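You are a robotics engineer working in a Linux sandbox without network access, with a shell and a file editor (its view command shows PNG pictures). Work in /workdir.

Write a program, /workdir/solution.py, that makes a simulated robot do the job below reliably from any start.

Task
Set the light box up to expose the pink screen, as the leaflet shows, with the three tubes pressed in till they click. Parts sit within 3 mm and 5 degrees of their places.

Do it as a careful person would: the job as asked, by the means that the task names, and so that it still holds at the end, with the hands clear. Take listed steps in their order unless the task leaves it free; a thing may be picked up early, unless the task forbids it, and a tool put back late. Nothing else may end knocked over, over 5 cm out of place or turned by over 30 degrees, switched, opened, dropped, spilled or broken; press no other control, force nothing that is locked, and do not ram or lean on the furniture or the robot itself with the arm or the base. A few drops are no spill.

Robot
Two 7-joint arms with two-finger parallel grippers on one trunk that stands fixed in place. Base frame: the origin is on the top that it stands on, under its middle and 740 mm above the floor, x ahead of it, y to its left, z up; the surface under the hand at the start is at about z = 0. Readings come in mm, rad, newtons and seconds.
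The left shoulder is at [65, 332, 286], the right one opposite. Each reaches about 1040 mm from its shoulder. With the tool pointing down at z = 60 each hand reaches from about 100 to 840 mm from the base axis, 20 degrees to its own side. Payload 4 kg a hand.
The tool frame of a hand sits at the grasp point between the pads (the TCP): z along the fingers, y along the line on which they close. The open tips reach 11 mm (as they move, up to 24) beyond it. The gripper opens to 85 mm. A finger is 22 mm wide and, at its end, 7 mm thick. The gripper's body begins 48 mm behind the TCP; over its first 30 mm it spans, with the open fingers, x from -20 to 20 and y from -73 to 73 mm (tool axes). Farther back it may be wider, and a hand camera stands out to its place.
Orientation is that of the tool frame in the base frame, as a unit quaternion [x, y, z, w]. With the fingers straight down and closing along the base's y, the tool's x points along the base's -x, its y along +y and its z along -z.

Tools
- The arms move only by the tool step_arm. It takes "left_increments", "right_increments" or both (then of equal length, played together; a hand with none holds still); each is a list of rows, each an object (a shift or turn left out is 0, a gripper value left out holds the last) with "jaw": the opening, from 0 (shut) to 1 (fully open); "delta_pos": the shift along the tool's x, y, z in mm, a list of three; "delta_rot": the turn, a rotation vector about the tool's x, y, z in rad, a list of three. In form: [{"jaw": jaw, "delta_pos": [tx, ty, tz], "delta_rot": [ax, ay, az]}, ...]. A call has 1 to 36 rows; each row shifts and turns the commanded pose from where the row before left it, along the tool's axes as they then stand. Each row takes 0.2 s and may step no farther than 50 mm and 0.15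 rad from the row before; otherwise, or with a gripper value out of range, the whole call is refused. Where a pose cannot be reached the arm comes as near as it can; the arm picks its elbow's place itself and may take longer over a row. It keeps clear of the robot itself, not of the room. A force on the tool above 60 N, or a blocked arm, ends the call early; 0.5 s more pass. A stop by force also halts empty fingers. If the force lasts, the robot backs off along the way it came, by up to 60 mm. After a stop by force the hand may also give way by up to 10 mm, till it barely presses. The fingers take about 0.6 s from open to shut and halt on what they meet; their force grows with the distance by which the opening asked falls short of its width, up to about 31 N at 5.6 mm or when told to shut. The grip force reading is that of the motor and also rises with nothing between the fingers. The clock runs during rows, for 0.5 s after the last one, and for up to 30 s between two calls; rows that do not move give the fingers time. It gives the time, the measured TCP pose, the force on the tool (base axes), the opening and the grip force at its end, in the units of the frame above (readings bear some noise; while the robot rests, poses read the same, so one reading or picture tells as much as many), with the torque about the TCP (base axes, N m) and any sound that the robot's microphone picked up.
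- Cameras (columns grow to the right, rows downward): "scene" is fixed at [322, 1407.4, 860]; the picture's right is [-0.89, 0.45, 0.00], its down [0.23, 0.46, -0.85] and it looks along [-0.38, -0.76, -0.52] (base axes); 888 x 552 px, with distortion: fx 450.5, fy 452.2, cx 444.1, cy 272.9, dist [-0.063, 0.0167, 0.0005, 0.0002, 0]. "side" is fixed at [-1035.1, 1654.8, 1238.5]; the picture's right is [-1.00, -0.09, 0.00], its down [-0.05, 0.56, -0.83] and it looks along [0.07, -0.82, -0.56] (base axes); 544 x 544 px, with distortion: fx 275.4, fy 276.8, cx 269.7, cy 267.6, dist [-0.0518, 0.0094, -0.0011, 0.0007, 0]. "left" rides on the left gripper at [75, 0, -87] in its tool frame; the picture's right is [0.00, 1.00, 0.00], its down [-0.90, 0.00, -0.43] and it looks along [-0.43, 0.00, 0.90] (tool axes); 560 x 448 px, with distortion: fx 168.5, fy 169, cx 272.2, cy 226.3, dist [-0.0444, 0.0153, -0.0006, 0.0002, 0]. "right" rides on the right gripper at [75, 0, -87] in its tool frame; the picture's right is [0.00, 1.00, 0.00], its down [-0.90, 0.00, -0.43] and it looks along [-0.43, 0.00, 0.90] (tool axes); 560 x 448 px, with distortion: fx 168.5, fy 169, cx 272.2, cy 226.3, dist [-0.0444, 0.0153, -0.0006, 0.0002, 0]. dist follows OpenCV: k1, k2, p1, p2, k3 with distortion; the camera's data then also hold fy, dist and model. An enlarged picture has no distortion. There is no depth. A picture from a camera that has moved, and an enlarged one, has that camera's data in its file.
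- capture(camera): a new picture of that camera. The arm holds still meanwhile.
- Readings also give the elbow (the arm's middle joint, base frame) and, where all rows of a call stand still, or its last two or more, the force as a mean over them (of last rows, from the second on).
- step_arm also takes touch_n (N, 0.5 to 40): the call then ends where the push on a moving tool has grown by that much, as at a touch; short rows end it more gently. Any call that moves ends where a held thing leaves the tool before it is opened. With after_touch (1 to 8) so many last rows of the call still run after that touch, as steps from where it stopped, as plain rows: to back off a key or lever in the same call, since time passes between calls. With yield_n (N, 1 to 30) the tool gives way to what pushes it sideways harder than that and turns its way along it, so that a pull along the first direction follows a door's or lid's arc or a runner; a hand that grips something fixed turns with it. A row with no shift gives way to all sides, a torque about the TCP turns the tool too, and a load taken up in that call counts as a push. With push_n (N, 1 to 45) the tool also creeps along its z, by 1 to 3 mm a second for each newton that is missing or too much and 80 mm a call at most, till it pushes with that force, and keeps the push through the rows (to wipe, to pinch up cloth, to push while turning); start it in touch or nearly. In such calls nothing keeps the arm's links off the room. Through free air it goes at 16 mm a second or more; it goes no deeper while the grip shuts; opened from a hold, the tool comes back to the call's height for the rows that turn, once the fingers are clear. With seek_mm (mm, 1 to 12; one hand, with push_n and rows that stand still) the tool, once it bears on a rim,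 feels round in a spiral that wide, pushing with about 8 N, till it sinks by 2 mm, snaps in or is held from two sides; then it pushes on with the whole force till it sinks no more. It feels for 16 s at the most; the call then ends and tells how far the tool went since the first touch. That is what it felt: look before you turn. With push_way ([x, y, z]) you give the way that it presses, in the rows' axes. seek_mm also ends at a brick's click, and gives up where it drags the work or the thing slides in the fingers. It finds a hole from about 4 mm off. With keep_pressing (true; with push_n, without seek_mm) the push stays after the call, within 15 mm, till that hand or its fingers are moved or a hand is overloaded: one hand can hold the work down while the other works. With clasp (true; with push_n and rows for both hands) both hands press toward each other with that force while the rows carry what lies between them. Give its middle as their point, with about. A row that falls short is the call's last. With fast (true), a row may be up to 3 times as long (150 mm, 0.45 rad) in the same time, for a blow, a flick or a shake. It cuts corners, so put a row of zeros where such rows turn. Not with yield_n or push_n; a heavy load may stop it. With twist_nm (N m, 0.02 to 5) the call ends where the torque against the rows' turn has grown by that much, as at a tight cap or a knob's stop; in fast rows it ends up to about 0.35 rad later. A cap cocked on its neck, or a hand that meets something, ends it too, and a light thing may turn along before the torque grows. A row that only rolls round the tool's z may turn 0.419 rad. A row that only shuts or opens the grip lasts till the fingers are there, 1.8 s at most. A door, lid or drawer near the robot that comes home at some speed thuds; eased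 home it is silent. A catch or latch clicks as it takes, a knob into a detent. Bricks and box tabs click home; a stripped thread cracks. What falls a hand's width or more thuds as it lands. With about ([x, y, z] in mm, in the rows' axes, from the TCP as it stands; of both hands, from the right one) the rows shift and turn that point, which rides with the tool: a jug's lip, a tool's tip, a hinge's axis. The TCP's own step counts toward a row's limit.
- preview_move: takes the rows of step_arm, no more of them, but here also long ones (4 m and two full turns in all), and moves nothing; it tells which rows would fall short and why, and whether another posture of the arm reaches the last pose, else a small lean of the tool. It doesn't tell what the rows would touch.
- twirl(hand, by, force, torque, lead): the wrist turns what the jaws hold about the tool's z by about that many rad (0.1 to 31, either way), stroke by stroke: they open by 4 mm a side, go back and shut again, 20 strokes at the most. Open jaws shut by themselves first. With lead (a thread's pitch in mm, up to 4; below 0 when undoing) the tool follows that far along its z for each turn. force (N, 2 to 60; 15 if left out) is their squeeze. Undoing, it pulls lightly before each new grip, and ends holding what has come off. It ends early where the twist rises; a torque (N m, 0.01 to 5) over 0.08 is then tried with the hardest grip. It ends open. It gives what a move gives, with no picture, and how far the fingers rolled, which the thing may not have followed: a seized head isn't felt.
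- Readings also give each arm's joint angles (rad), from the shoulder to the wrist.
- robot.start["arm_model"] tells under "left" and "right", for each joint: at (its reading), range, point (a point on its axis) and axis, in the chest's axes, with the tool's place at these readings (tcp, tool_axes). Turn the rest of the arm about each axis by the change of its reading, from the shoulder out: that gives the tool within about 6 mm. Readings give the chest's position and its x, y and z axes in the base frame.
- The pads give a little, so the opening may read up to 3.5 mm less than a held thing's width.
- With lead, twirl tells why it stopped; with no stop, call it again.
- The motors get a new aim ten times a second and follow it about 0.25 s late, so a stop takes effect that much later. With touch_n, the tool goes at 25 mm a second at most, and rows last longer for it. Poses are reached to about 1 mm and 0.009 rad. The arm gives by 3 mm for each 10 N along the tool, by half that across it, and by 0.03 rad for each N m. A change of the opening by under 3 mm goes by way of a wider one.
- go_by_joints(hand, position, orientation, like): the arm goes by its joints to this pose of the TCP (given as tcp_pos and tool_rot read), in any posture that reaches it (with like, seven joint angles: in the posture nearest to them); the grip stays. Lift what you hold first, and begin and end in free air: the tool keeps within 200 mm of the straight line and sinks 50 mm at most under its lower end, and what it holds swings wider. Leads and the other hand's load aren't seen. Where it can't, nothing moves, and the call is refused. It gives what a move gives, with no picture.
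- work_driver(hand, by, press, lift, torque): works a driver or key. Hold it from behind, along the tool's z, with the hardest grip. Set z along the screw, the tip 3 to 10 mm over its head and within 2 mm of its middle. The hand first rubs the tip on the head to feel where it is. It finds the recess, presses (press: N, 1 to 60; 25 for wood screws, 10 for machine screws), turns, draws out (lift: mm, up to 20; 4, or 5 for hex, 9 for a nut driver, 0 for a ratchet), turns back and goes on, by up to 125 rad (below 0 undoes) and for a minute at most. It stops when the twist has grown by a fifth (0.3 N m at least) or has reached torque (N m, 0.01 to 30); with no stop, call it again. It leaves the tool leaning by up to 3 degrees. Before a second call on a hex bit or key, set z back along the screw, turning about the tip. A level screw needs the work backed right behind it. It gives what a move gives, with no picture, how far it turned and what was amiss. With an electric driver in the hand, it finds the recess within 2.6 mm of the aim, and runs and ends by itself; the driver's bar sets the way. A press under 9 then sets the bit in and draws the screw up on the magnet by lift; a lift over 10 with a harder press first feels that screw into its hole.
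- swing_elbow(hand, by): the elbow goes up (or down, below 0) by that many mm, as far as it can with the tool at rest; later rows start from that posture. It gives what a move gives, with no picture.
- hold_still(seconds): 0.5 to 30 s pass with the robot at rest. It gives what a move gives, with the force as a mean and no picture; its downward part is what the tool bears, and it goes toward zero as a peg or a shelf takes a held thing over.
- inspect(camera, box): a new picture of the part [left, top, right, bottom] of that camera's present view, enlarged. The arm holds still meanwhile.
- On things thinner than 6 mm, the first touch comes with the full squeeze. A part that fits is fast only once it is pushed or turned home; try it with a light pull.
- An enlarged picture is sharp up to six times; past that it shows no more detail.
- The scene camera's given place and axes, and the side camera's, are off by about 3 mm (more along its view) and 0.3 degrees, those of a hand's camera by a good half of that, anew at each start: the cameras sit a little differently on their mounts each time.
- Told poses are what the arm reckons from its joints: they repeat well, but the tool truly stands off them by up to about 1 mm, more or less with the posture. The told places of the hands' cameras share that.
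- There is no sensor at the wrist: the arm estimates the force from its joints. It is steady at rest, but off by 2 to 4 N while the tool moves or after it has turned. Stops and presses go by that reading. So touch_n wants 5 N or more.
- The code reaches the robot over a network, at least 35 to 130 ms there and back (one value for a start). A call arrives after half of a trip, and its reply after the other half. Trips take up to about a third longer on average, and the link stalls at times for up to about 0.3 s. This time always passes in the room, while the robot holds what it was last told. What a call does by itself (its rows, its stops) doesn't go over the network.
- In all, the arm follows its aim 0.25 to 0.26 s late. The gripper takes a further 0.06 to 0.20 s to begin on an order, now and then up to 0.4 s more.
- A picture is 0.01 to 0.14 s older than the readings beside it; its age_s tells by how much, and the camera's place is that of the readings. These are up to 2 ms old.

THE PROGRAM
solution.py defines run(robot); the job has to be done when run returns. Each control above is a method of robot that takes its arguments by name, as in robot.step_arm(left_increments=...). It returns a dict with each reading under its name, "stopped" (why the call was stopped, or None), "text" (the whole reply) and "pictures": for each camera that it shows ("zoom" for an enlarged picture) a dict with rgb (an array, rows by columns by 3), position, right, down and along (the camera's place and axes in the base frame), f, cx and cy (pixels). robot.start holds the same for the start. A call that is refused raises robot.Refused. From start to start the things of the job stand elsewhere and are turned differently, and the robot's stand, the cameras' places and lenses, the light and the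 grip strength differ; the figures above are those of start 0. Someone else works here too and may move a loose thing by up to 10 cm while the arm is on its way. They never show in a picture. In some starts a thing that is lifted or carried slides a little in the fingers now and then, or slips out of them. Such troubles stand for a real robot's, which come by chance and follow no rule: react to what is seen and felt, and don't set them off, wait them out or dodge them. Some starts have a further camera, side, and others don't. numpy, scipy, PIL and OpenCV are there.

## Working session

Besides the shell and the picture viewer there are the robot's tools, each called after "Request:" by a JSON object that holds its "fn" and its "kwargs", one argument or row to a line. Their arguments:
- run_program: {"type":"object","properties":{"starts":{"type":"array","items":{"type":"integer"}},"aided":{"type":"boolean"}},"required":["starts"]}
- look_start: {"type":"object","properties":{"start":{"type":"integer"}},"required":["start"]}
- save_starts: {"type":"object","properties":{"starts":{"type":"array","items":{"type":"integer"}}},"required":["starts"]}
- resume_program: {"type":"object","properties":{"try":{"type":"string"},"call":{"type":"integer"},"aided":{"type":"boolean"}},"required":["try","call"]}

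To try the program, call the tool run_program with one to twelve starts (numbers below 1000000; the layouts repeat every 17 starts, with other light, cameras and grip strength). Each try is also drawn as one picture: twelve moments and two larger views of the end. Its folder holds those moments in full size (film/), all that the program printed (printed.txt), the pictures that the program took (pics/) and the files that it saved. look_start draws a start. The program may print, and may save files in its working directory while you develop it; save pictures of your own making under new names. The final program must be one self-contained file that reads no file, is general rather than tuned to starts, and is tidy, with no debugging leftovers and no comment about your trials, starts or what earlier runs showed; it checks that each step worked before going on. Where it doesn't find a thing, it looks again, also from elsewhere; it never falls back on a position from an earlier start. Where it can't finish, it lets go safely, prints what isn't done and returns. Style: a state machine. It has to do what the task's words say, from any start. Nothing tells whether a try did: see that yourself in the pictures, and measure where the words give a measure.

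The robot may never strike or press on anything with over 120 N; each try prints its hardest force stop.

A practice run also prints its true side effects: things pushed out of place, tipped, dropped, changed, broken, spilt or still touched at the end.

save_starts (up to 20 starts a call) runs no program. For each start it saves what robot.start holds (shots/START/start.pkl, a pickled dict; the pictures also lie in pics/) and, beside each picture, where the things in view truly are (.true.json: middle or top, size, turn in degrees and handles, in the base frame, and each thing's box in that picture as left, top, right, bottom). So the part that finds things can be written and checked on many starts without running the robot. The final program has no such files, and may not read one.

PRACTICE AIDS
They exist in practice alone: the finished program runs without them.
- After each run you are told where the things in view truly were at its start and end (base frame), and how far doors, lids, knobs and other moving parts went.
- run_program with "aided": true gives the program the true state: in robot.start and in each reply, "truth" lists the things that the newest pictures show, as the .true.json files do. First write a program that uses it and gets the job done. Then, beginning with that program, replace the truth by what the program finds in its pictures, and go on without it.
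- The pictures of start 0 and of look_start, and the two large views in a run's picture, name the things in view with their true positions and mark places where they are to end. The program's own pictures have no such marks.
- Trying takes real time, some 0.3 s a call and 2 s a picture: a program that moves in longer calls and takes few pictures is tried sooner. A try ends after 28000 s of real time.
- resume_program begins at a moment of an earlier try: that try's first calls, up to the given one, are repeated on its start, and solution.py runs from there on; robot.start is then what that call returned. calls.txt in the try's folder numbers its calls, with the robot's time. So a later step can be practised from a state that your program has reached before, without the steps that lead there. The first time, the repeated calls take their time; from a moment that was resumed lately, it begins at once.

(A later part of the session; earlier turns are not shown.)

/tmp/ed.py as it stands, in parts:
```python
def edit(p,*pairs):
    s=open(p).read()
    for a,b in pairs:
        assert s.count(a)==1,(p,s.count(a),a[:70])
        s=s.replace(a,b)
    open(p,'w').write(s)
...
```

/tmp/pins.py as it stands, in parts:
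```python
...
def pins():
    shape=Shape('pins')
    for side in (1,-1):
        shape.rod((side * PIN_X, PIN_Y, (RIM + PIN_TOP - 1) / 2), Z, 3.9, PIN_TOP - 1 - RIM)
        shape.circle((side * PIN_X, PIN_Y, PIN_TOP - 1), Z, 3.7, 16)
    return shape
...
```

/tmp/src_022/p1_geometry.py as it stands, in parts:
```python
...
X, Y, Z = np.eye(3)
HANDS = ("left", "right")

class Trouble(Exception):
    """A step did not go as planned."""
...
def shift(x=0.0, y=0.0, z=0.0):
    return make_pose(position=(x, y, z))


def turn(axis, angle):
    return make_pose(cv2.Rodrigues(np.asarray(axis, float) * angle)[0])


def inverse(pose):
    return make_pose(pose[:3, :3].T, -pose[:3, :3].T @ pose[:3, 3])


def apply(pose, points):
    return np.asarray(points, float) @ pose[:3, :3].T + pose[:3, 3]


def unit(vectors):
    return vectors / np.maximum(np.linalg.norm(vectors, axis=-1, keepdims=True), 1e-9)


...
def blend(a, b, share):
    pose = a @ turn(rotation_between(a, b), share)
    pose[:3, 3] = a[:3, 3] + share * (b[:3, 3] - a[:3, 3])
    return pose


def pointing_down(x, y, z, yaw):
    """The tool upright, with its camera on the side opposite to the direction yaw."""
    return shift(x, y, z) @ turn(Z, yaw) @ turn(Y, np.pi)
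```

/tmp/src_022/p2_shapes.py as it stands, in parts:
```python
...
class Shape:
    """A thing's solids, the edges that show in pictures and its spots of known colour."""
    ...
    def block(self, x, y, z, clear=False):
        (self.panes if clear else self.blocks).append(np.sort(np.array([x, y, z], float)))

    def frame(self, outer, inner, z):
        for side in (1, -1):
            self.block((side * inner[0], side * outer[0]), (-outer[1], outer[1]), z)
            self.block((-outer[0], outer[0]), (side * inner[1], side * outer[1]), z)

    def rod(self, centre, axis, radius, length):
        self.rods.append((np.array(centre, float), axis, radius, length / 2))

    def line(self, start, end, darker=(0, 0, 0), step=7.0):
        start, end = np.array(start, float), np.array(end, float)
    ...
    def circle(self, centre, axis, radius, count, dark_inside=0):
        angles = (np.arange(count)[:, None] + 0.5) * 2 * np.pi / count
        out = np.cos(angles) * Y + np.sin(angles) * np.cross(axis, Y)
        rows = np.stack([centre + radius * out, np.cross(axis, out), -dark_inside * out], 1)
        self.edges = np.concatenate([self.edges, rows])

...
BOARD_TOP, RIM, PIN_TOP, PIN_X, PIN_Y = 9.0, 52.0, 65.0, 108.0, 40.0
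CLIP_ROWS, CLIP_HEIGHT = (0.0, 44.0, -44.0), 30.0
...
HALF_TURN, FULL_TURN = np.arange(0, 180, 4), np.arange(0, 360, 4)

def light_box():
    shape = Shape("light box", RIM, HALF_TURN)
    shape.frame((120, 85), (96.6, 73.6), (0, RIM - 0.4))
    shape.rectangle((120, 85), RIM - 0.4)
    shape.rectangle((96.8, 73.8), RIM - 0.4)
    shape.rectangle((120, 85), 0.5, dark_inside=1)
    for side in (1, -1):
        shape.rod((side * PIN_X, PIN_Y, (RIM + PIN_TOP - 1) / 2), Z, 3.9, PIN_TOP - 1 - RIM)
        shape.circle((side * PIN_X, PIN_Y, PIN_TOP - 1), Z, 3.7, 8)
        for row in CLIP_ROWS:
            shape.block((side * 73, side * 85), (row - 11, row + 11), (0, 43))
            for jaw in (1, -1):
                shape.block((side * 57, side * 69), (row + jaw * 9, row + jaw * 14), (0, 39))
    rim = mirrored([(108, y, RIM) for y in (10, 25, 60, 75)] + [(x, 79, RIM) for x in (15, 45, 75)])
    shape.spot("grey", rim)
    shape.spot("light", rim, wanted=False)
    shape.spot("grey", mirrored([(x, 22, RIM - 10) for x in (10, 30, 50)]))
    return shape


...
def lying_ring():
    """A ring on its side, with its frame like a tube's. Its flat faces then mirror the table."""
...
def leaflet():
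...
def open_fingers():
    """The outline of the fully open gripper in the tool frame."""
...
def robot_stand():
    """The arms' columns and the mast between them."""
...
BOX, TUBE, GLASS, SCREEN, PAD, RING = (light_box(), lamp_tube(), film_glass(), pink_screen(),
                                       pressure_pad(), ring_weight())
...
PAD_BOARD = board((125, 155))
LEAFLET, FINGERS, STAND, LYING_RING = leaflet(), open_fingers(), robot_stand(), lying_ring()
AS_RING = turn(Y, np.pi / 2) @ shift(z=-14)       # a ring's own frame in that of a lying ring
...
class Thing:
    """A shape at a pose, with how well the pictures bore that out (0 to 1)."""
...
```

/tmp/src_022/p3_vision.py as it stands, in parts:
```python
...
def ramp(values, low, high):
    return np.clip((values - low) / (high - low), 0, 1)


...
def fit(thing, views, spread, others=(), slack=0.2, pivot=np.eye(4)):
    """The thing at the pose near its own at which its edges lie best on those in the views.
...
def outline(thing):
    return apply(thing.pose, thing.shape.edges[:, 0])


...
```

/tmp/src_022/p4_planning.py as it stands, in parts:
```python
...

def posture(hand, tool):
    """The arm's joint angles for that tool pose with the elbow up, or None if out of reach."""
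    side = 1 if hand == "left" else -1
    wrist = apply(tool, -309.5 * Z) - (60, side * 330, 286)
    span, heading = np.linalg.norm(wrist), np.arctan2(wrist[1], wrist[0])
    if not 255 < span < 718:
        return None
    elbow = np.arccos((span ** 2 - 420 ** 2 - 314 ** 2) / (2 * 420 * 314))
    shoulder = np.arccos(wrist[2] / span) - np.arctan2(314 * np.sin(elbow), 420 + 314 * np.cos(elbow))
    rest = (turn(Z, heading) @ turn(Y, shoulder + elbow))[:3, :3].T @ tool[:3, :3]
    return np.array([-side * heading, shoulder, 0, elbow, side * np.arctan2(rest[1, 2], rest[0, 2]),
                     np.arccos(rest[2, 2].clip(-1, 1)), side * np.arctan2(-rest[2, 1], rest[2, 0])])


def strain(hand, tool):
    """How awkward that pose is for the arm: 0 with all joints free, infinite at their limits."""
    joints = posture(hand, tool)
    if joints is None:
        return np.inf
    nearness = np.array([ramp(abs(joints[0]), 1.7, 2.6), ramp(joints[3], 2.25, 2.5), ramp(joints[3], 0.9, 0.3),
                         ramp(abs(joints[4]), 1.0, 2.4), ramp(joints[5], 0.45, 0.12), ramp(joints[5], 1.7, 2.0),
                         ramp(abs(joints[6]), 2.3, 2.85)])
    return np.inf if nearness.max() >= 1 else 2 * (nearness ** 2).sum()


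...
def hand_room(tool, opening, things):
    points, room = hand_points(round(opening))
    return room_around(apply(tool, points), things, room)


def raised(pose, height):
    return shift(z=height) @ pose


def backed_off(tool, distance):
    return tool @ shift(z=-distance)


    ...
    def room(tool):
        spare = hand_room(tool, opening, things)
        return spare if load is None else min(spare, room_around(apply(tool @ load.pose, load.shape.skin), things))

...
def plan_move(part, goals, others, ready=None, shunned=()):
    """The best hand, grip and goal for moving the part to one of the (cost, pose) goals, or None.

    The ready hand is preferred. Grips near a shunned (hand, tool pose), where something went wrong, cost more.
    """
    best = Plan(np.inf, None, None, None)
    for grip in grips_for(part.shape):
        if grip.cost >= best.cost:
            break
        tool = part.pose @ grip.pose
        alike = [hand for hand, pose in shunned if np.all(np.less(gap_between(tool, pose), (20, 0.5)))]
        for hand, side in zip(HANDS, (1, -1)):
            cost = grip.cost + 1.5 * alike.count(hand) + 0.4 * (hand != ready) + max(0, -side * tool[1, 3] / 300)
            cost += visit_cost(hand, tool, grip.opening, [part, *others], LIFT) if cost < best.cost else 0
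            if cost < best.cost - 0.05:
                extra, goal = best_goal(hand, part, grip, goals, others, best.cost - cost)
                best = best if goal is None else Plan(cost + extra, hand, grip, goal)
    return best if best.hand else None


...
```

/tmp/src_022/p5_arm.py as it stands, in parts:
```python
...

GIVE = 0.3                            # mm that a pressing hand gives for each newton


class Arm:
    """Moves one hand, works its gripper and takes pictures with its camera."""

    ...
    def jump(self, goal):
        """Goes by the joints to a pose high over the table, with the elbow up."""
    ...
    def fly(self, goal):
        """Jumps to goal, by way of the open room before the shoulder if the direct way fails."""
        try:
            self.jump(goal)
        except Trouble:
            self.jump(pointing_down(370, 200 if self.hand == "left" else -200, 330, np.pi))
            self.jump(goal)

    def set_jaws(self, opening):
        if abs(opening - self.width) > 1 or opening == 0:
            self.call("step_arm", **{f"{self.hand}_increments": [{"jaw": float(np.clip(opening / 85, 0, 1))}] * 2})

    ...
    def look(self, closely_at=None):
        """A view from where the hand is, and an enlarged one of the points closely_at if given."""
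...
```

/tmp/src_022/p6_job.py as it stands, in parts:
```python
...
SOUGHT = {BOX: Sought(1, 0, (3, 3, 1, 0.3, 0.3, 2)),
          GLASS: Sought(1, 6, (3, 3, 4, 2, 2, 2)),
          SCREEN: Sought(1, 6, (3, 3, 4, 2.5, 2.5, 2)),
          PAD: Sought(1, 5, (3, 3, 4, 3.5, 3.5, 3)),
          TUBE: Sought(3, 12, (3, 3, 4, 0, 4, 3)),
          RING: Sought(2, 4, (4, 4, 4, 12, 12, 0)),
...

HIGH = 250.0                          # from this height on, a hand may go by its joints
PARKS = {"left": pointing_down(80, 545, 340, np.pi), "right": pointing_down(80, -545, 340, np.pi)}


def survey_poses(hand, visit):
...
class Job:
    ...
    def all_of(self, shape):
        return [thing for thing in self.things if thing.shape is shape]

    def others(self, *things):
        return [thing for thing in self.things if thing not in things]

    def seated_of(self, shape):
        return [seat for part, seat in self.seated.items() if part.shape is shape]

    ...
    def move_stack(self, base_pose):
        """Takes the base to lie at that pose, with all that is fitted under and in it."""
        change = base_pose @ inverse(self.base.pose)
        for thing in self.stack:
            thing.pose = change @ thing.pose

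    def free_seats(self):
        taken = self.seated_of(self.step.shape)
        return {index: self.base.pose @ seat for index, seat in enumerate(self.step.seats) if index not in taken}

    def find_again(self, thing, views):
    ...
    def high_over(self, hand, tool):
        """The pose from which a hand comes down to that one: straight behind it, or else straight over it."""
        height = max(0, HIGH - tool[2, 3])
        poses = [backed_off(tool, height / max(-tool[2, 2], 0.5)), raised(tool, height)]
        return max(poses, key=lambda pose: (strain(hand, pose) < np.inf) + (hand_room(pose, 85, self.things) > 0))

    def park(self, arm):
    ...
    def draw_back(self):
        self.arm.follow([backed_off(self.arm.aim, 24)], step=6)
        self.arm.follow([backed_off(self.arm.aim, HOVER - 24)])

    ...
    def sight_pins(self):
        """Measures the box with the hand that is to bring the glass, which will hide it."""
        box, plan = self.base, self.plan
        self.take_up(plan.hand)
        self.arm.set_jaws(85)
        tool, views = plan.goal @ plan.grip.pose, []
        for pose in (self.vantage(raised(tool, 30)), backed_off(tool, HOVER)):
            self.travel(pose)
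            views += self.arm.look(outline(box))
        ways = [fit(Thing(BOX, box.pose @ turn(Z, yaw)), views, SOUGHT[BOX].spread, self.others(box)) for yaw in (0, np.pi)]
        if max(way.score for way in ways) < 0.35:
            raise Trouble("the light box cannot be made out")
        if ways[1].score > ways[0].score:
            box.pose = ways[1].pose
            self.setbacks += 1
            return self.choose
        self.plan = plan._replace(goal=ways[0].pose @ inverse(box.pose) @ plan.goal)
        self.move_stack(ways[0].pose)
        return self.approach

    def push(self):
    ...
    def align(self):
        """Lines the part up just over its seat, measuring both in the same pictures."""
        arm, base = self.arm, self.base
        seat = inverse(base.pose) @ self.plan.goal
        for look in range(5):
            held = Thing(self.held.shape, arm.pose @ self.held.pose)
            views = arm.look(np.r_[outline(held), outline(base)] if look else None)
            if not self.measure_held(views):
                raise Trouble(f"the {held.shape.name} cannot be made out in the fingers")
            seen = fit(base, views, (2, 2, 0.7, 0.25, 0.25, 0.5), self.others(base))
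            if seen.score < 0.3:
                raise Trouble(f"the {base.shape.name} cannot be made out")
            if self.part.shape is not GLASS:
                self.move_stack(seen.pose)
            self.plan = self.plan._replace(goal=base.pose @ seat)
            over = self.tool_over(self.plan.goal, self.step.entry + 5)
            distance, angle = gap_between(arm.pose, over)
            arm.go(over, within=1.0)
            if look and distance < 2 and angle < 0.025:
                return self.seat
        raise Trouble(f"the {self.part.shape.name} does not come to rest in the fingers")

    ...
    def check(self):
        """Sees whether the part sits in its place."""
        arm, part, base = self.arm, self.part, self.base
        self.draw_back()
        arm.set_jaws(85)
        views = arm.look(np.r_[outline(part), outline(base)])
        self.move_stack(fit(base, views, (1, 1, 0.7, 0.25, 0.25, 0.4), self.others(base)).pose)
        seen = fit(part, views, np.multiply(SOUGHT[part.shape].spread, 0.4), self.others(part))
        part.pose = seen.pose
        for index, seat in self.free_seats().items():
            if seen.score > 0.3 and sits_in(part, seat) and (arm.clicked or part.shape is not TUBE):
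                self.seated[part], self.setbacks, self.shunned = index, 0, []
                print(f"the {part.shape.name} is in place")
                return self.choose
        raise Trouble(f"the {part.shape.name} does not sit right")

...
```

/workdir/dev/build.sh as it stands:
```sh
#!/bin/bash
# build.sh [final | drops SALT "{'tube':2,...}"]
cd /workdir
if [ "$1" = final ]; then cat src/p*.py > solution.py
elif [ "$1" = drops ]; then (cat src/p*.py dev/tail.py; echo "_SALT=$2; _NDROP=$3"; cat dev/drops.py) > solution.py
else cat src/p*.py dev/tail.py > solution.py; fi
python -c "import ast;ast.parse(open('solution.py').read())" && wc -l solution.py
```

```bash
cd /workdir && cat > /tmp/e.py <<'EOF'
import sys; sys.path.insert(0,'dev')
from ed import *
edit('src/p4_planning.py',
('''def posture(hand, tool):
    """The arm's joint angles for that tool pose with the elbow up, or None if out of reach."""
    side = 1 if hand == "left" else -1
    wrist = apply(tool, -309.5 * Z) - (60, side * 330, 286)
''','''def posture(hand, tool):
    """The arm's joint angles for that tool pose with the elbow up, or None if out of reach."""
    side = SIDES[hand]
    wrist = apply(tool, -309.5 * Z) - (60, side * 330, 286)
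'''),
('''    """How awkward that pose is for the arm: 0 with all joints free, infinite at their limits."""
    joints = posture(hand, tool)
    if joints is None:
        return np.inf
''','''    """How awkward that pose is for the arm: 0 when free, infinite at a joint's limit or by the other arm."""
    joints = posture(hand, tool)
    if joints is None:
        return np.inf
    apart = np.linalg.norm(apply(tool, [-60 * Z, -300 * Z])[:, :2] - (60, -SIDES[hand] * 330), axis=1).min()
'''),
('''                         ramp(abs(joints[6]), 2.3, 2.85)])''','''                         ramp(abs(joints[6]), 2.3, 2.85), ramp(apart, 220, 155)])'''),
('''        for hand, side in zip(HANDS, (1, -1)):''','''        for hand, side in SIDES.items():'''),
)
edit('src/p1_geometry.py',('HANDS = ("left", "right")','SIDES = {"left": 1, "right": -1}\nHANDS = tuple(SIDES)'))
edit('src/p2_shapes.py',
('''def light_box():
    shape = Shape("light box", RIM, HALF_TURN)
''','''def pins(name="pins"):
    shape = Shape(name, RIM, HALF_TURN)
    for side in (1, -1):
        shape.rod((side * PIN_X, PIN_Y, (RIM + PIN_TOP - 1) / 2), Z, 3.9, PIN_TOP - 1 - RIM)
        shape.circle((side * PIN_X, PIN_Y, PIN_TOP - 1), Z, 3.7, 12)
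    return shape


def light_box():
    shape = pins("light box")
'''),
('''    for side in (1, -1):
        shape.rod((side * PIN_X, PIN_Y, (RIM + PIN_TOP - 1) / 2), Z, 3.9, PIN_TOP - 1 - RIM)
        shape.circle((side * PIN_X, PIN_Y, PIN_TOP - 1), Z, 3.7, 8)
        for row in CLIP_ROWS:
            shape.block((side * 73, side * 85), (row - 11, row + 11), (0, 43))
            for jaw in (1, -1):
                shape.block((side * 57, side * 69), (row + jaw * 9, row + jaw * 14), (0, 39))
''','''    for side, row in itertools.product((1, -1), CLIP_ROWS):
        shape.block((side * 73, side * 85), (row - 11, row + 11), (0, 43))
        for jaw in (1, -1):
            shape.block((side * 57, side * 69), (row + jaw * 9, row + jaw * 14), (0, 39))
'''),
('LEAFLET, FINGERS, STAND, LYING_RING = leaflet(), open_fingers(), robot_stand(), lying_ring()',
 'LEAFLET, PINS, FINGERS, STAND, LYING_RING = leaflet(), pins(), open_fingers(), robot_stand(), lying_ring()'))
edit('src/p5_arm.py',
('''GIVE = 0.3                            # mm that a pressing hand gives for each newton
''','''GIVE = 0.3                            # mm that a pressing hand gives for each newton
HIGH = 250.0                          # from this height on, a hand may go by its joints
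PARKS = {hand: pointing_down(80, side * 545, 340, np.pi) for hand, side in SIDES.items()}
OPEN_ROOM = {hand: pointing_down(370, side * 200, 330, np.pi) for hand, side in SIDES.items()}
'''),
('self.jump(pointing_down(370, 200 if self.hand == "left" else -200, 330, np.pi))','self.jump(OPEN_ROOM[self.hand])'))
edit('src/p6_job.py',
('''
HIGH = 250.0                          # from this height on, a hand may go by its joints
PARKS = {"left": pointing_down(80, 545, 340, np.pi), "right": pointing_down(80, -545, 340, np.pi)}
''',''),
('    side = 1 if hand == "left" else -1\n','    side = SIDES[hand]\n'),
('''    def free_seats(self):
        taken = self.seated_of(self.step.shape)
        return {index: self.base.pose @ seat for index, seat in enumerate(self.step.seats) if index not in taken}
''','''    def measure_base(self, views):
        """Measures what the part goes on, unless that is the box under the glass; tells if it could."""
        seen = fit(self.base, views, (2, 2, 0.7, 0.25, 0.25, 0.5), self.others(self.base))
        if seen.score > 0.3 and self.part.shape is not GLASS:
            self.move_stack(seen.pose)
        return seen.score > 0.3

    def free_seats(self):
        """The step's empty seats by index; the pad's is drawn toward the glass's middle lest errors add up."""
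        base, taken = self.base.pose, self.seated_of(self.step.shape)
        if self.step.shape is PAD:
            base = shift(*(self.all_of(GLASS)[0].position - self.base.position)[:2].clip(-0.8, 0.8)) @ base
        return {index: base @ seat for index, seat in enumerate(self.step.seats) if index not in taken}
'''),
('''        """The pose from which a hand comes down to that one: straight behind it, or else straight over it."""
        height = max(0, HIGH - tool[2, 3])
        poses = [backed_off(tool, height / max(-tool[2, 2], 0.5)), raised(tool, height)]
        return max(poses, key=lambda pose: (strain(hand, pose) < np.inf) + (hand_room(pose, 85, self.things) > 0))
''','''        """The pose from which a hand comes down to that one: behind or over it, or else nearer the open room."""
        def merit(pose):
            way = [blend(pose, tool, share) for share in (0, 0.25, 0.5, 0.75)]
            return sum((strain(hand, on) < np.inf) + (hand_room(on, 85, self.things) > 0) for on in way)

        height = max(0, HIGH - tool[2, 3])
        inward = unit((OPEN_ROOM[hand] - tool)[:2, 3])
        poses = [backed_off(tool, height / max(-tool[2, 2], 0.5)), raised(tool, height)]
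        return max((shift(*aside * inward) @ pose for aside in (0, 40, 90) for pose in poses), key=merit)
'''),
('''        ways = [fit(Thing(BOX, box.pose @ turn(Z, yaw)), views, SOUGHT[BOX].spread, self.others(box)) for yaw in (0, np.pi)]
        if max(way.score for way in ways) < 0.35:
            raise Trouble("the light box cannot be made out")
        if ways[1].score > ways[0].score:
            box.pose = ways[1].pose
            self.setbacks += 1
            return self.choose
        self.plan = plan._replace(goal=ways[0].pose @ inverse(box.pose) @ plan.goal)
        self.move_stack(ways[0].pose)
        return self.approach
''','''        seen = fit(box, views, SOUGHT[BOX].spread, self.others(box))
        if seen.score < 0.35:
            raise Trouble("the light box cannot be made out")
        self.plan = plan._replace(goal=seen.pose @ inverse(box.pose) @ plan.goal)
        self.move_stack(seen.pose)
        as_known, opposite = (fit(Thing(PINS, box.pose @ turn(Z, yaw)), views, (0.3, 0.3, 0.3, 0, 0, 0.1),
                                  self.others(box)).score for yaw in (0, np.pi))
        if opposite < as_known + 0.2:
            return self.approach
        box.pose = box.pose @ turn(Z, np.pi)
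        self.setbacks += 1
        return self.choose
'''),
('''            seen = fit(base, views, (2, 2, 0.7, 0.25, 0.25, 0.5), self.others(base))
            if seen.score < 0.3:
                raise Trouble(f"the {base.shape.name} cannot be made out")
            if self.part.shape is not GLASS:
                self.move_stack(seen.pose)
''','''            if not self.measure_base(views):
                raise Trouble(f"the {base.shape.name} cannot be made out")
'''),
('''        arm, part, base = self.arm, self.part, self.base
        self.draw_back()
        arm.set_jaws(85)
        views = arm.look(np.r_[outline(part), outline(base)])
        self.move_stack(fit(base, views, (1, 1, 0.7, 0.25, 0.25, 0.4), self.others(base)).pose)
''','''        arm, part = self.arm, self.part
        self.draw_back()
        arm.set_jaws(85)
        views = arm.look(np.r_[outline(part), outline(self.base)])
        self.measure_base(views)
'''))
EOF
python /tmp/e.py && python /tmp/t5.py
```

```text
 0 r0.6 
     tube[135. 196.] r c3.1 at[-12, 0, -5] lean0 o16 0.8s
     tube[220. 373.] r c3.6 at[-11, 0, -3] lean12 o16 0.2sl0.4 r0.4 l1.0 l1.3 l0.6 
 1 
     tube[218. 264.] r c2.3 at[12, 0, -5] lean0 o16 0.5sr0.9 
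     tube[158. 399.] l c6.0 at[12, 0, -1] lean27 o16 0.4sl0.9 r0.4 l1.4 
     ring[ 197. -317.] r c9.4 at[-4, -1, 12] lean45 o16 1.3sr0.8 
 2 r1.4 l0.5 l1.0 l0.4 r0.4 l0.8 
     ring[ 248. -359.] r c2.2 at[1, 3, 7] lean15 o16 0.6s
     ring[ 205. -446.] r c4.6 at[-2, 4, 10] lean30 o16 0.8s
 3 
     tube[197. 290.] r c3.9 at[-11, 0, -3] lean12 o16 0.2sr0.6 
     tube[146. 375.] l c9.6 at[-15, 0, 4] lean38 o16 1.0sl0.4 r0.4 l0.9 l0.8 l0.8 
 4 
     tube[244. 371.] r c2.8 at[-1, 0, -3] lean12 o16 0.4s
     tube[170. 372.] l c9.9 at[-15, 0, 4] lean38 o16 0.5s
     tube[234. 111.] r c4.2 at[0, -1, -3] lean12 o16 1.1sl0.4 r0.4 l0.8 
     ring[  74. -249.] r c8.5 at[-4, 2, 12] lean45 o16 0.3sl1.3 
 5 
     tube[190. 264.] r c3.7 at[11, 0, -3] lean12 o16 0.2sr1.5 r0.7 l0.4 r0.4 l1.4 l0.7 r1.4 
 6 r1.6 
     tube[142. 534.] l c2.1 at[1, 0, -3] lean12 o16 0.2s
     tube[484. 217.] l c7.2 at[-12, 0, 0] lean17 o7 1.8sl0.4 r0.4 l0.5 
     ring[ 214. -235.] l c1.9 at[0, 0, 4] lean0 o16 0.2sr1.5 
 7 r0.7 
     tube[175. 239.] r c4.3 at[0, -1, -5] lean12 o16 0.5s
     tube[412.  96.] NONE 5.1s any: l c8.5 at[52, 0, 0] lean12 o16l0.4 r0.4 
     pad[ 220. -305.] l c1.7 at[38, 0, 36] lean0 o16 0.8sl0.9 r1.5 
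 8 
     tube[220. 126.] r c4.3 at[0, -1, -3] lean12 o16 0.9s
     tube[166. 257.] r c4.6 at[-23, 0, -3] lean12 o16 0.6s
     tube[262. 290.] r c1.7 at[-12, 0, -5] lean0 o16 0.8sl0.4 r0.4 l0.6 l1.5 r0.4 
 9 
     tube[247. 415.] l c3.1 at[0, 0, -1] lean24 o16 0.9s
     tube[190. 203.] r c1.7 at[-12, 0, -5] lean0 o16 0.3s
     tube[141. 484.] l c2.9 at[0, 0, -1] lean24 o16 0.3sl0.4 r0.4 r0.4 l0.7 l1.1 
10 
     tube[375. 308.] NONE 2.4s any: NONEl1.6 
     tube[181. 463.] l c3.2 at[1, -1, -3] lean17 o16 0.8sl0.5 r0.4 r0.4 r0.6 
     ring[  48. -188.] l c3.7 at[-1, -2, 7] lean15 o16 3.5s
11 
     tube[158. 315.] l c10.4 at[-15, 0, 4] lean38 o16 0.4sr0.7 r1.2 l0.4 r0.4 l0.5 
     ring[ 140. -420.] r c4.6 at[-1, 4, 10] lean30 o16 0.3s
     ring[ 254. -301.] l c1.7 at[0, 0, 4] lean0 o16 0.2s
12 
     tube[144. 256.] l c6.2 at[12, 0, -1] lean27 o16 0.8s
     tube[196. 334.] l c7.9 at[-1, 0, 2] lean27 o16 0.4sr0.6 l0.4 r0.4 l0.7 
     ring[ 212. -262.] l c2.6 at[0, 0, 4] lean0 o16 0.4sr0.4 
13 r1.4 
     tube[321. 101.] NONE 5.1s any: r c11.7 at[64, 0, 0] lean12 o16l1.5 l0.4 r0.4 l1.1 r0.9 
     ring[ 156. -308.] r c5.5 at[-2, 4, 10] lean30 o16 0.3s
14 
     tube[166. 247.] r c4.4 at[-23, 0, -3] lean12 o16 0.3s
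     tube[175. 415.] l c4.3 at[-12, 0, -1] lean24 o16 0.6s
     tube[321. 343.] r c2.1 at[-1, 0, -3] lean12 o16 0.8sl0.4 r0.4 l0.7 
     ring[ 113. -226.] r c4.8 at[4, -1, 10] lean30 o16 0.2sr1.5 
15 
     tube[170. 526.] l c2.1 at[11, 0, -3] lean12 o16 0.1sl1.0 
     tube[153. 330.] l c10.1 at[15, 0, 4] lean38 o16 0.5sl0.4 r0.4 r0.4 
     ring[ 122. -175.] l c2.3 at[0, 0, 4] lean0 o16 0.4sr0.7 
16 
     tube[220. 336.] r c3.6 at[0, 0, -5] lean0 o16 0.4s
     tube[146. 199.] r c3.0 at[0, 0, -5] lean0 o16 0.5s
     tube[174. 344.] l c11.1 at[-15, 0, 4] lean38 o7 0.7sl0.4 r0.4 r0.4 
     ring[ 204. -270.] l c6.4 at[3, -3, 10] lean30 o16 0.3sr1.3 
```

```bash
cd /workdir && dev/build.sh drops 1 "{'tube':2,'film glass':1,'screen':1,'pad':1,'ring':2}"
```

```text
1915 solution.py
```

Request:
{"fn": "run_program", "kwargs": {
  "starts": [0,3,4,5],
  "aided": true
}}

```text
start 0: the program ran to its end; ended at 1301 s after 707 calls; force stops 0; side effects: none; picture: runs/024_start0/film.png
truly, at the start (base frame, mm): framed film glass middle [398.0, 382.0, 17.0], turned -86.0 degrees; coated screen middle [435.0, -227.0, 21.0], turned -87.0 degrees; pressure pad middle [286.0, -204.0, 43.0], turned 104.0 degrees; ring weight middle [61.0, -139.0, 14.0], turned 61.0 degrees; ring weight middle [215.0, -54.0, 14.0], turned -136.0 degrees; lamp tube middle [167.0, 48.0, 8.0], turned -167.0 degrees; lamp tube middle [135.0, 196.0, 8.0], turned 49.0 degrees; lamp tube middle [219.0, 374.0, 17.0], turned 148.0 degrees; tube board middle [334.0, 378.0, 12.0], turned -86.0 degrees; light box middle [361.0, 65.0, 33.0], turned -90.0 degrees; pad board middle [360.0, -232.0, 5.0], turned -87.0 degrees; light box leaflet middle [644.0, 140.0, 133.0],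 turned -89.0 degrees; blue t-shirt middle [380.0, 682.0, 36.0], its own corners (two of the hem, then the upper outer ends) [[301.0, 683.0, 2.0], [373.0, 693.0, 2.0], [427.0, 590.0, 1.0], [325.0, 765.0, 1.0]], the middle of its top edge [463.0, 669.0, 5.0], 19% lying open
truly, at the end (base frame, mm): framed film glass middle [361.0, 66.0, 60.0], turned -90.0 degrees; coated screen middle [361.0, 67.0, 69.0], turned -90.0 degrees; pressure pad middle [362.0, 68.0, 92.0], turned 90.0 degrees; ring weight middle [362.0, 30.0, 100.0], turned 157.0 degrees; ring weight middle [362.0, 107.0, 100.0], turned 60.0 degrees; lamp tube middle [361.0, 65.0, 31.0], turned -90.0 degrees; lamp tube middle [317.0, 65.0, 30.0], turned -90.0 degrees; white tray middle [98.0, -630.0, 18.0], turned -90.0 degrees; folded blue t-shirt middle [130.0, 795.0, 31.0], turned -89.0 degrees; folded blue t-shirt middle [140.0, 799.0, 10.0], turned -91.0 degrees; folded green shorts middle [367.0, -620.0, 24.0], turned -89.0 degrees; folded green shorts middle [359.0, -623.0, 8.0], turned -91.0 degrees; blue t-shirt middle [380.0, 682.0, 36.0], its own corners (two of the hem, then the upper outer ends) [[301.0, 683.0, 2.0], [373.0, 693.0, 2.0], [427.0, 590.0, 1.0], [325.0, 765.0, 1.0]], the middle of its top edge [463.0, 669.0, 5.0], 19% lying open
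carry: FORCED DROP tube out=-52
carry: FORCED DROP tube out=-78
the tube is in place
the tube is in place
the tube is in place
carry: FORCED DROP film glass out=-27
the film glass is in place
carry: FORCED DROP screen out=34
the screen is in place
carry: FORCED DROP pad out=-75
the pad is in place
carry: FORCED DROP ring out=66
carry: FORCED DROP ring out=7
the ring is in place
the ring is in place
the light box is set up

start 3: the program ran to its end; ended at 1409 s after 733 calls; force stops 0; side effects: none; picture: runs/024_start3/film.png
truly, at the start (base frame, mm): framed film glass middle [431.0, 380.0, 17.0], turned -90.0 degrees; coated screen middle [436.0, -226.0, 21.0], turned -90.0 degrees; pressure pad middle [271.0, -181.0, 43.0], turned -90.0 degrees; ring weight middle [154.0, -105.0, 14.0], turned -64.0 degrees; ring weight middle [74.0, -119.0, 14.0], turned -26.0 degrees; lamp tube middle [197.0, 290.0, 15.0], turned -163.0 degrees; lamp tube middle [155.0, 69.0, 8.0], turned 140.0 degrees; lamp tube middle [147.0, 375.0, 8.0], turned -81.0 degrees; tube board middle [366.0, 380.0, 12.0], turned -90.0 degrees; light box leaflet middle [641.0, 64.0, 133.0], turned -90.0 degrees; light box middle [361.0, 65.0, 33.0], turned -90.0 degrees; pad board middle [361.0, -225.0, 5.0], turned -90.0 degrees; yellow towel middle [618.0, -311.0, 26.0], its own corners [[628.0, -323.0, 3.0], [631.0, -422.0, 28.0], [616.0, -395.0, 52.0], [680.0, -198.0, 10.0]], 21% lying open
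truly, at the end (base frame, mm): framed film glass middle [361.0, 66.0, 60.0], turned -90.0 degrees; coated screen middle [362.0, 66.0, 69.0], turned 90.0 degrees; pressure pad middle [361.0, 65.0, 92.0], turned -90.0 degrees; ring weight middle [361.0, 102.0, 100.0], turned 22.0 degrees; ring weight middle [361.0, 26.0, 100.0], turned 68.0 degrees; lamp tube middle [405.0, 65.0, 30.0], turned 90.0 degrees; white tray middle [98.0, -630.0, 18.0], turned -90.0 degrees; folded blue t-shirt middle [130.0, 795.0, 31.0], turned -89.0 degrees; folded blue t-shirt middle [140.0, 799.0, 10.0], turned -91.0 degrees; folded green shorts middle [367.0, -620.0, 24.0], turned -89.0 degrees; folded green shorts middle [359.0, -623.0, 8.0], turned -91.0 degrees; blue t-shirt middle [380.0, 682.0, 36.0], its own corners (two of the hem, then the upper outer ends) [[301.0, 682.0, 2.0], [373.0, 693.0, 2.0], [428.0, 590.0, 1.0], [326.0, 765.0, 1.0]], the middle of its top edge [463.0, 669.0, 5.0], 19% lying open
carry: FORCED DROP tube out=-10
carry: FORCED DROP tube out=-5
the tube is in place
the tube is in place
the tube is in place
carry: FORCED DROP film glass out=-9
the film glass is in place
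carry: FORCED DROP screen out=9
the screen is in place
carry: FORCED DROP pad out=39
the pad is in place
carry: FORCED DROP ring out=-8
carry: FORCED DROP ring out=39
the ring is in place
the ring is in place
the light box is set up

start 4: the program ran to its end; ended at 1703 s after 648 calls; force stops 0; side effects: none; picture: runs/024_start4/film.png
truly, at the start (base frame, mm): framed film glass middle [444.0, 368.0, 17.0], turned -90.0 degrees; coated screen middle [461.0, -264.0, 21.0], turned -3.0 degrees; pressure pad middle [177.0, -119.0, 40.0], turned 174.0 degrees; ring weight middle [74.0, -249.0, 14.0], turned 89.0 degrees; ring weight middle [294.0, -274.0, 23.0], turned 75.0 degrees; lamp tube middle [245.0, 370.0, 23.0], turned -90.0 degrees; lamp tube middle [171.0, 371.0, 8.0], turned -76.0 degrees; lamp tube middle [234.0, 110.0, 8.0], turned 104.0 degrees; tube board middle [379.0, 369.0, 12.0], turned -90.0 degrees; light box middle [361.0, 65.0, 33.0], turned -90.0 degrees; pad board middle [371.0, -205.0, 5.0], turned -92.0 degrees; blue t-shirt middle [380.0, 682.0, 36.0], its own corners (two of the hem, then the upper outer ends) [[301.0, 683.0, 2.0], [373.0, 693.0, 2.0], [427.0, 590.0, 1.0], [325.0, 765.0, 1.0]], the middle of its top edge [463.0, 669.0, 5.0], 19% lying open; light box leaflet middle [648.0, 70.0, 133.0], turned -90.0 degrees
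truly, at the end (base frame, mm): framed film glass middle [444.0, 368.0, 17.0], turned -90.0 degrees; coated screen middle [461.0, -264.0, 21.0], turned -3.0 degrees; pressure pad middle [177.0, -119.0, 40.0], turned 174.0 degrees; ring weight middle [74.0, -249.0, 14.0], turned 89.0 degrees; ring weight middle [294.0, -274.0, 23.0], turned 75.0 degrees; lamp tube middle [344.0, 211.0, 8.0], turned -14.0 degrees; lamp tube middle [405.0, 65.0, 30.0], turned 90.0 degrees; lamp tube middle [361.0, 65.0, 30.0], turned 90.0 degrees; white tray middle [98.0, -630.0, 18.0], turned -90.0 degrees; folded blue t-shirt middle [130.0, 795.0, 31.0], turned -89.0 degrees; folded blue t-shirt middle [140.0, 799.0, 10.0], turned -91.0 degrees; folded green shorts middle [367.0, -620.0, 24.0], turned -89.0 degrees; folded green shorts middle [359.0, -623.0, 8.0], turned -91.0 degrees; blue t-shirt middle [380.0, 682.0, 36.0], its own corners (two of the hem, then the upper outer ends) [[301.0, 683.0, 2.0], [373.0, 693.0, 2.0], [427.0, 590.0, 1.0], [325.0, 765.0, 1.0]], the middle of its top edge [463.0, 669.0, 5.0], 19% lying open
carry: FORCED DROP tube out=-31
carry: FORCED DROP tube out=4
the tube is in place
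the tube is in place
push: no way to get at the tube
push: no way to get at the tube
approach: go_by_joints was refused: it found no way there; nothing moved
push: no way to get at the tube
push: no way to get at the tube
approach: go_by_joints was refused: it found no way there; nothing moved
push: no way to get at the tube
push: no way to get at the tube
approach: go_by_joints was refused: it found no way there; nothing moved
push: no way to get at the tube
push: no way to get at the tube
push: no way to get at the tube
approach: go_by_joints was refused: it found no way there; nothing moved
approach: go_by_joints was refused: it found no way there; nothing moved
approach: go_by_joints was refused: it found no way there; nothing moved
not done: tube, film glass, screen, pad, ring, ring

start 5: the program ran to its end; ended at 1561 s after 814 calls; force stops 0; side effects: none; picture: runs/024_start5/film.png
truly, at the start (base frame, mm): framed film glass middle [434.0, 303.0, 17.0], turned -88.0 degrees; coated screen middle [453.0, -331.0, 21.0], turned -90.0 degrees; pressure pad middle [231.0, -296.0, 43.0], turned -151.0 degrees; ring weight middle [219.0, -92.0, 14.0], turned 45.0 degrees; ring weight middle [263.0, -421.0, 23.0], turned -123.0 degrees; lamp tube middle [190.0, 264.0, 8.0], turned -90.0 degrees; lamp tube middle [277.0, 297.0, 23.0], turned -88.0 degrees; lamp tube middle [145.0, 82.0, 8.0], turned 156.0 degrees; light box middle [361.0, -35.0, 33.0], turned -90.0 degrees; light box leaflet middle [648.0, -30.0, 133.0], turned -90.0 degrees; pad board middle [378.0, -330.0, 5.0], turned -90.0 degrees; tube board middle [369.0, 300.0, 12.0], turned -88.0 degrees; yellow towel middle [618.0, -411.0, 26.0], its own corners [[628.0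, -423.0, 3.0], [631.0, -521.0, 28.0], [616.0, -494.0, 52.0], [680.0, -298.0, 10.0]], 21% lying open
truly, at the end (base frame, mm): framed film glass middle [361.0, -35.0, 60.0], turned -90.0 degrees; coated screen middle [362.0, -34.0, 69.0], turned 90.0 degrees; pressure pad middle [364.0, -33.0, 92.0], turned -90.0 degrees; ring weight middle [364.0, -71.0, 100.0], turned -98.0 degrees; ring weight middle [364.0, 5.0, 100.0], turned -17.0 degrees; lamp tube middle [317.0, -35.0, 30.0], turned -90.0 degrees; lamp tube middle [405.0, -35.0, 30.0], turned -90.0 degrees; lamp tube middle [361.0, -35.0, 30.0], turned 90.0 degrees; folded blue t-shirt middle [130.0, 695.0, 31.0], turned -89.0 degrees; folded blue t-shirt middle [140.0, 699.0, 10.0], turned -91.0 degrees; white tray middle [98.0, -730.0, 18.0], turned -90.0 degrees; blue t-shirt middle [380.0, 582.0, 36.0], its own corners (two of the hem, then the upper outer ends) [[301.0, 583.0, 2.0], [373.0, 593.0, 2.0], [427.0, 490.0, 1.0], [325.0, 665.0, 1.0]], the middle of its top edge [463.0, 569.0, 5.0], 19% lying open
carry: FORCED DROP tube out=15
carry: FORCED DROP tube out=-36
the tube is in place
approach: go_by_joints was refused: it found no way there; nothing moved
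the tube is in place
the tube is in place
carry: FORCED DROP film glass out=-26
the film glass is in place
carry: FORCED DROP screen out=31
the screen is in place
carry: FORCED DROP pad out=-59
the pad is in place
carry: FORCED DROP ring out=-81
carry: FORCED DROP ring out=0
the ring is in place
the ring is in place
the light box is set up
```

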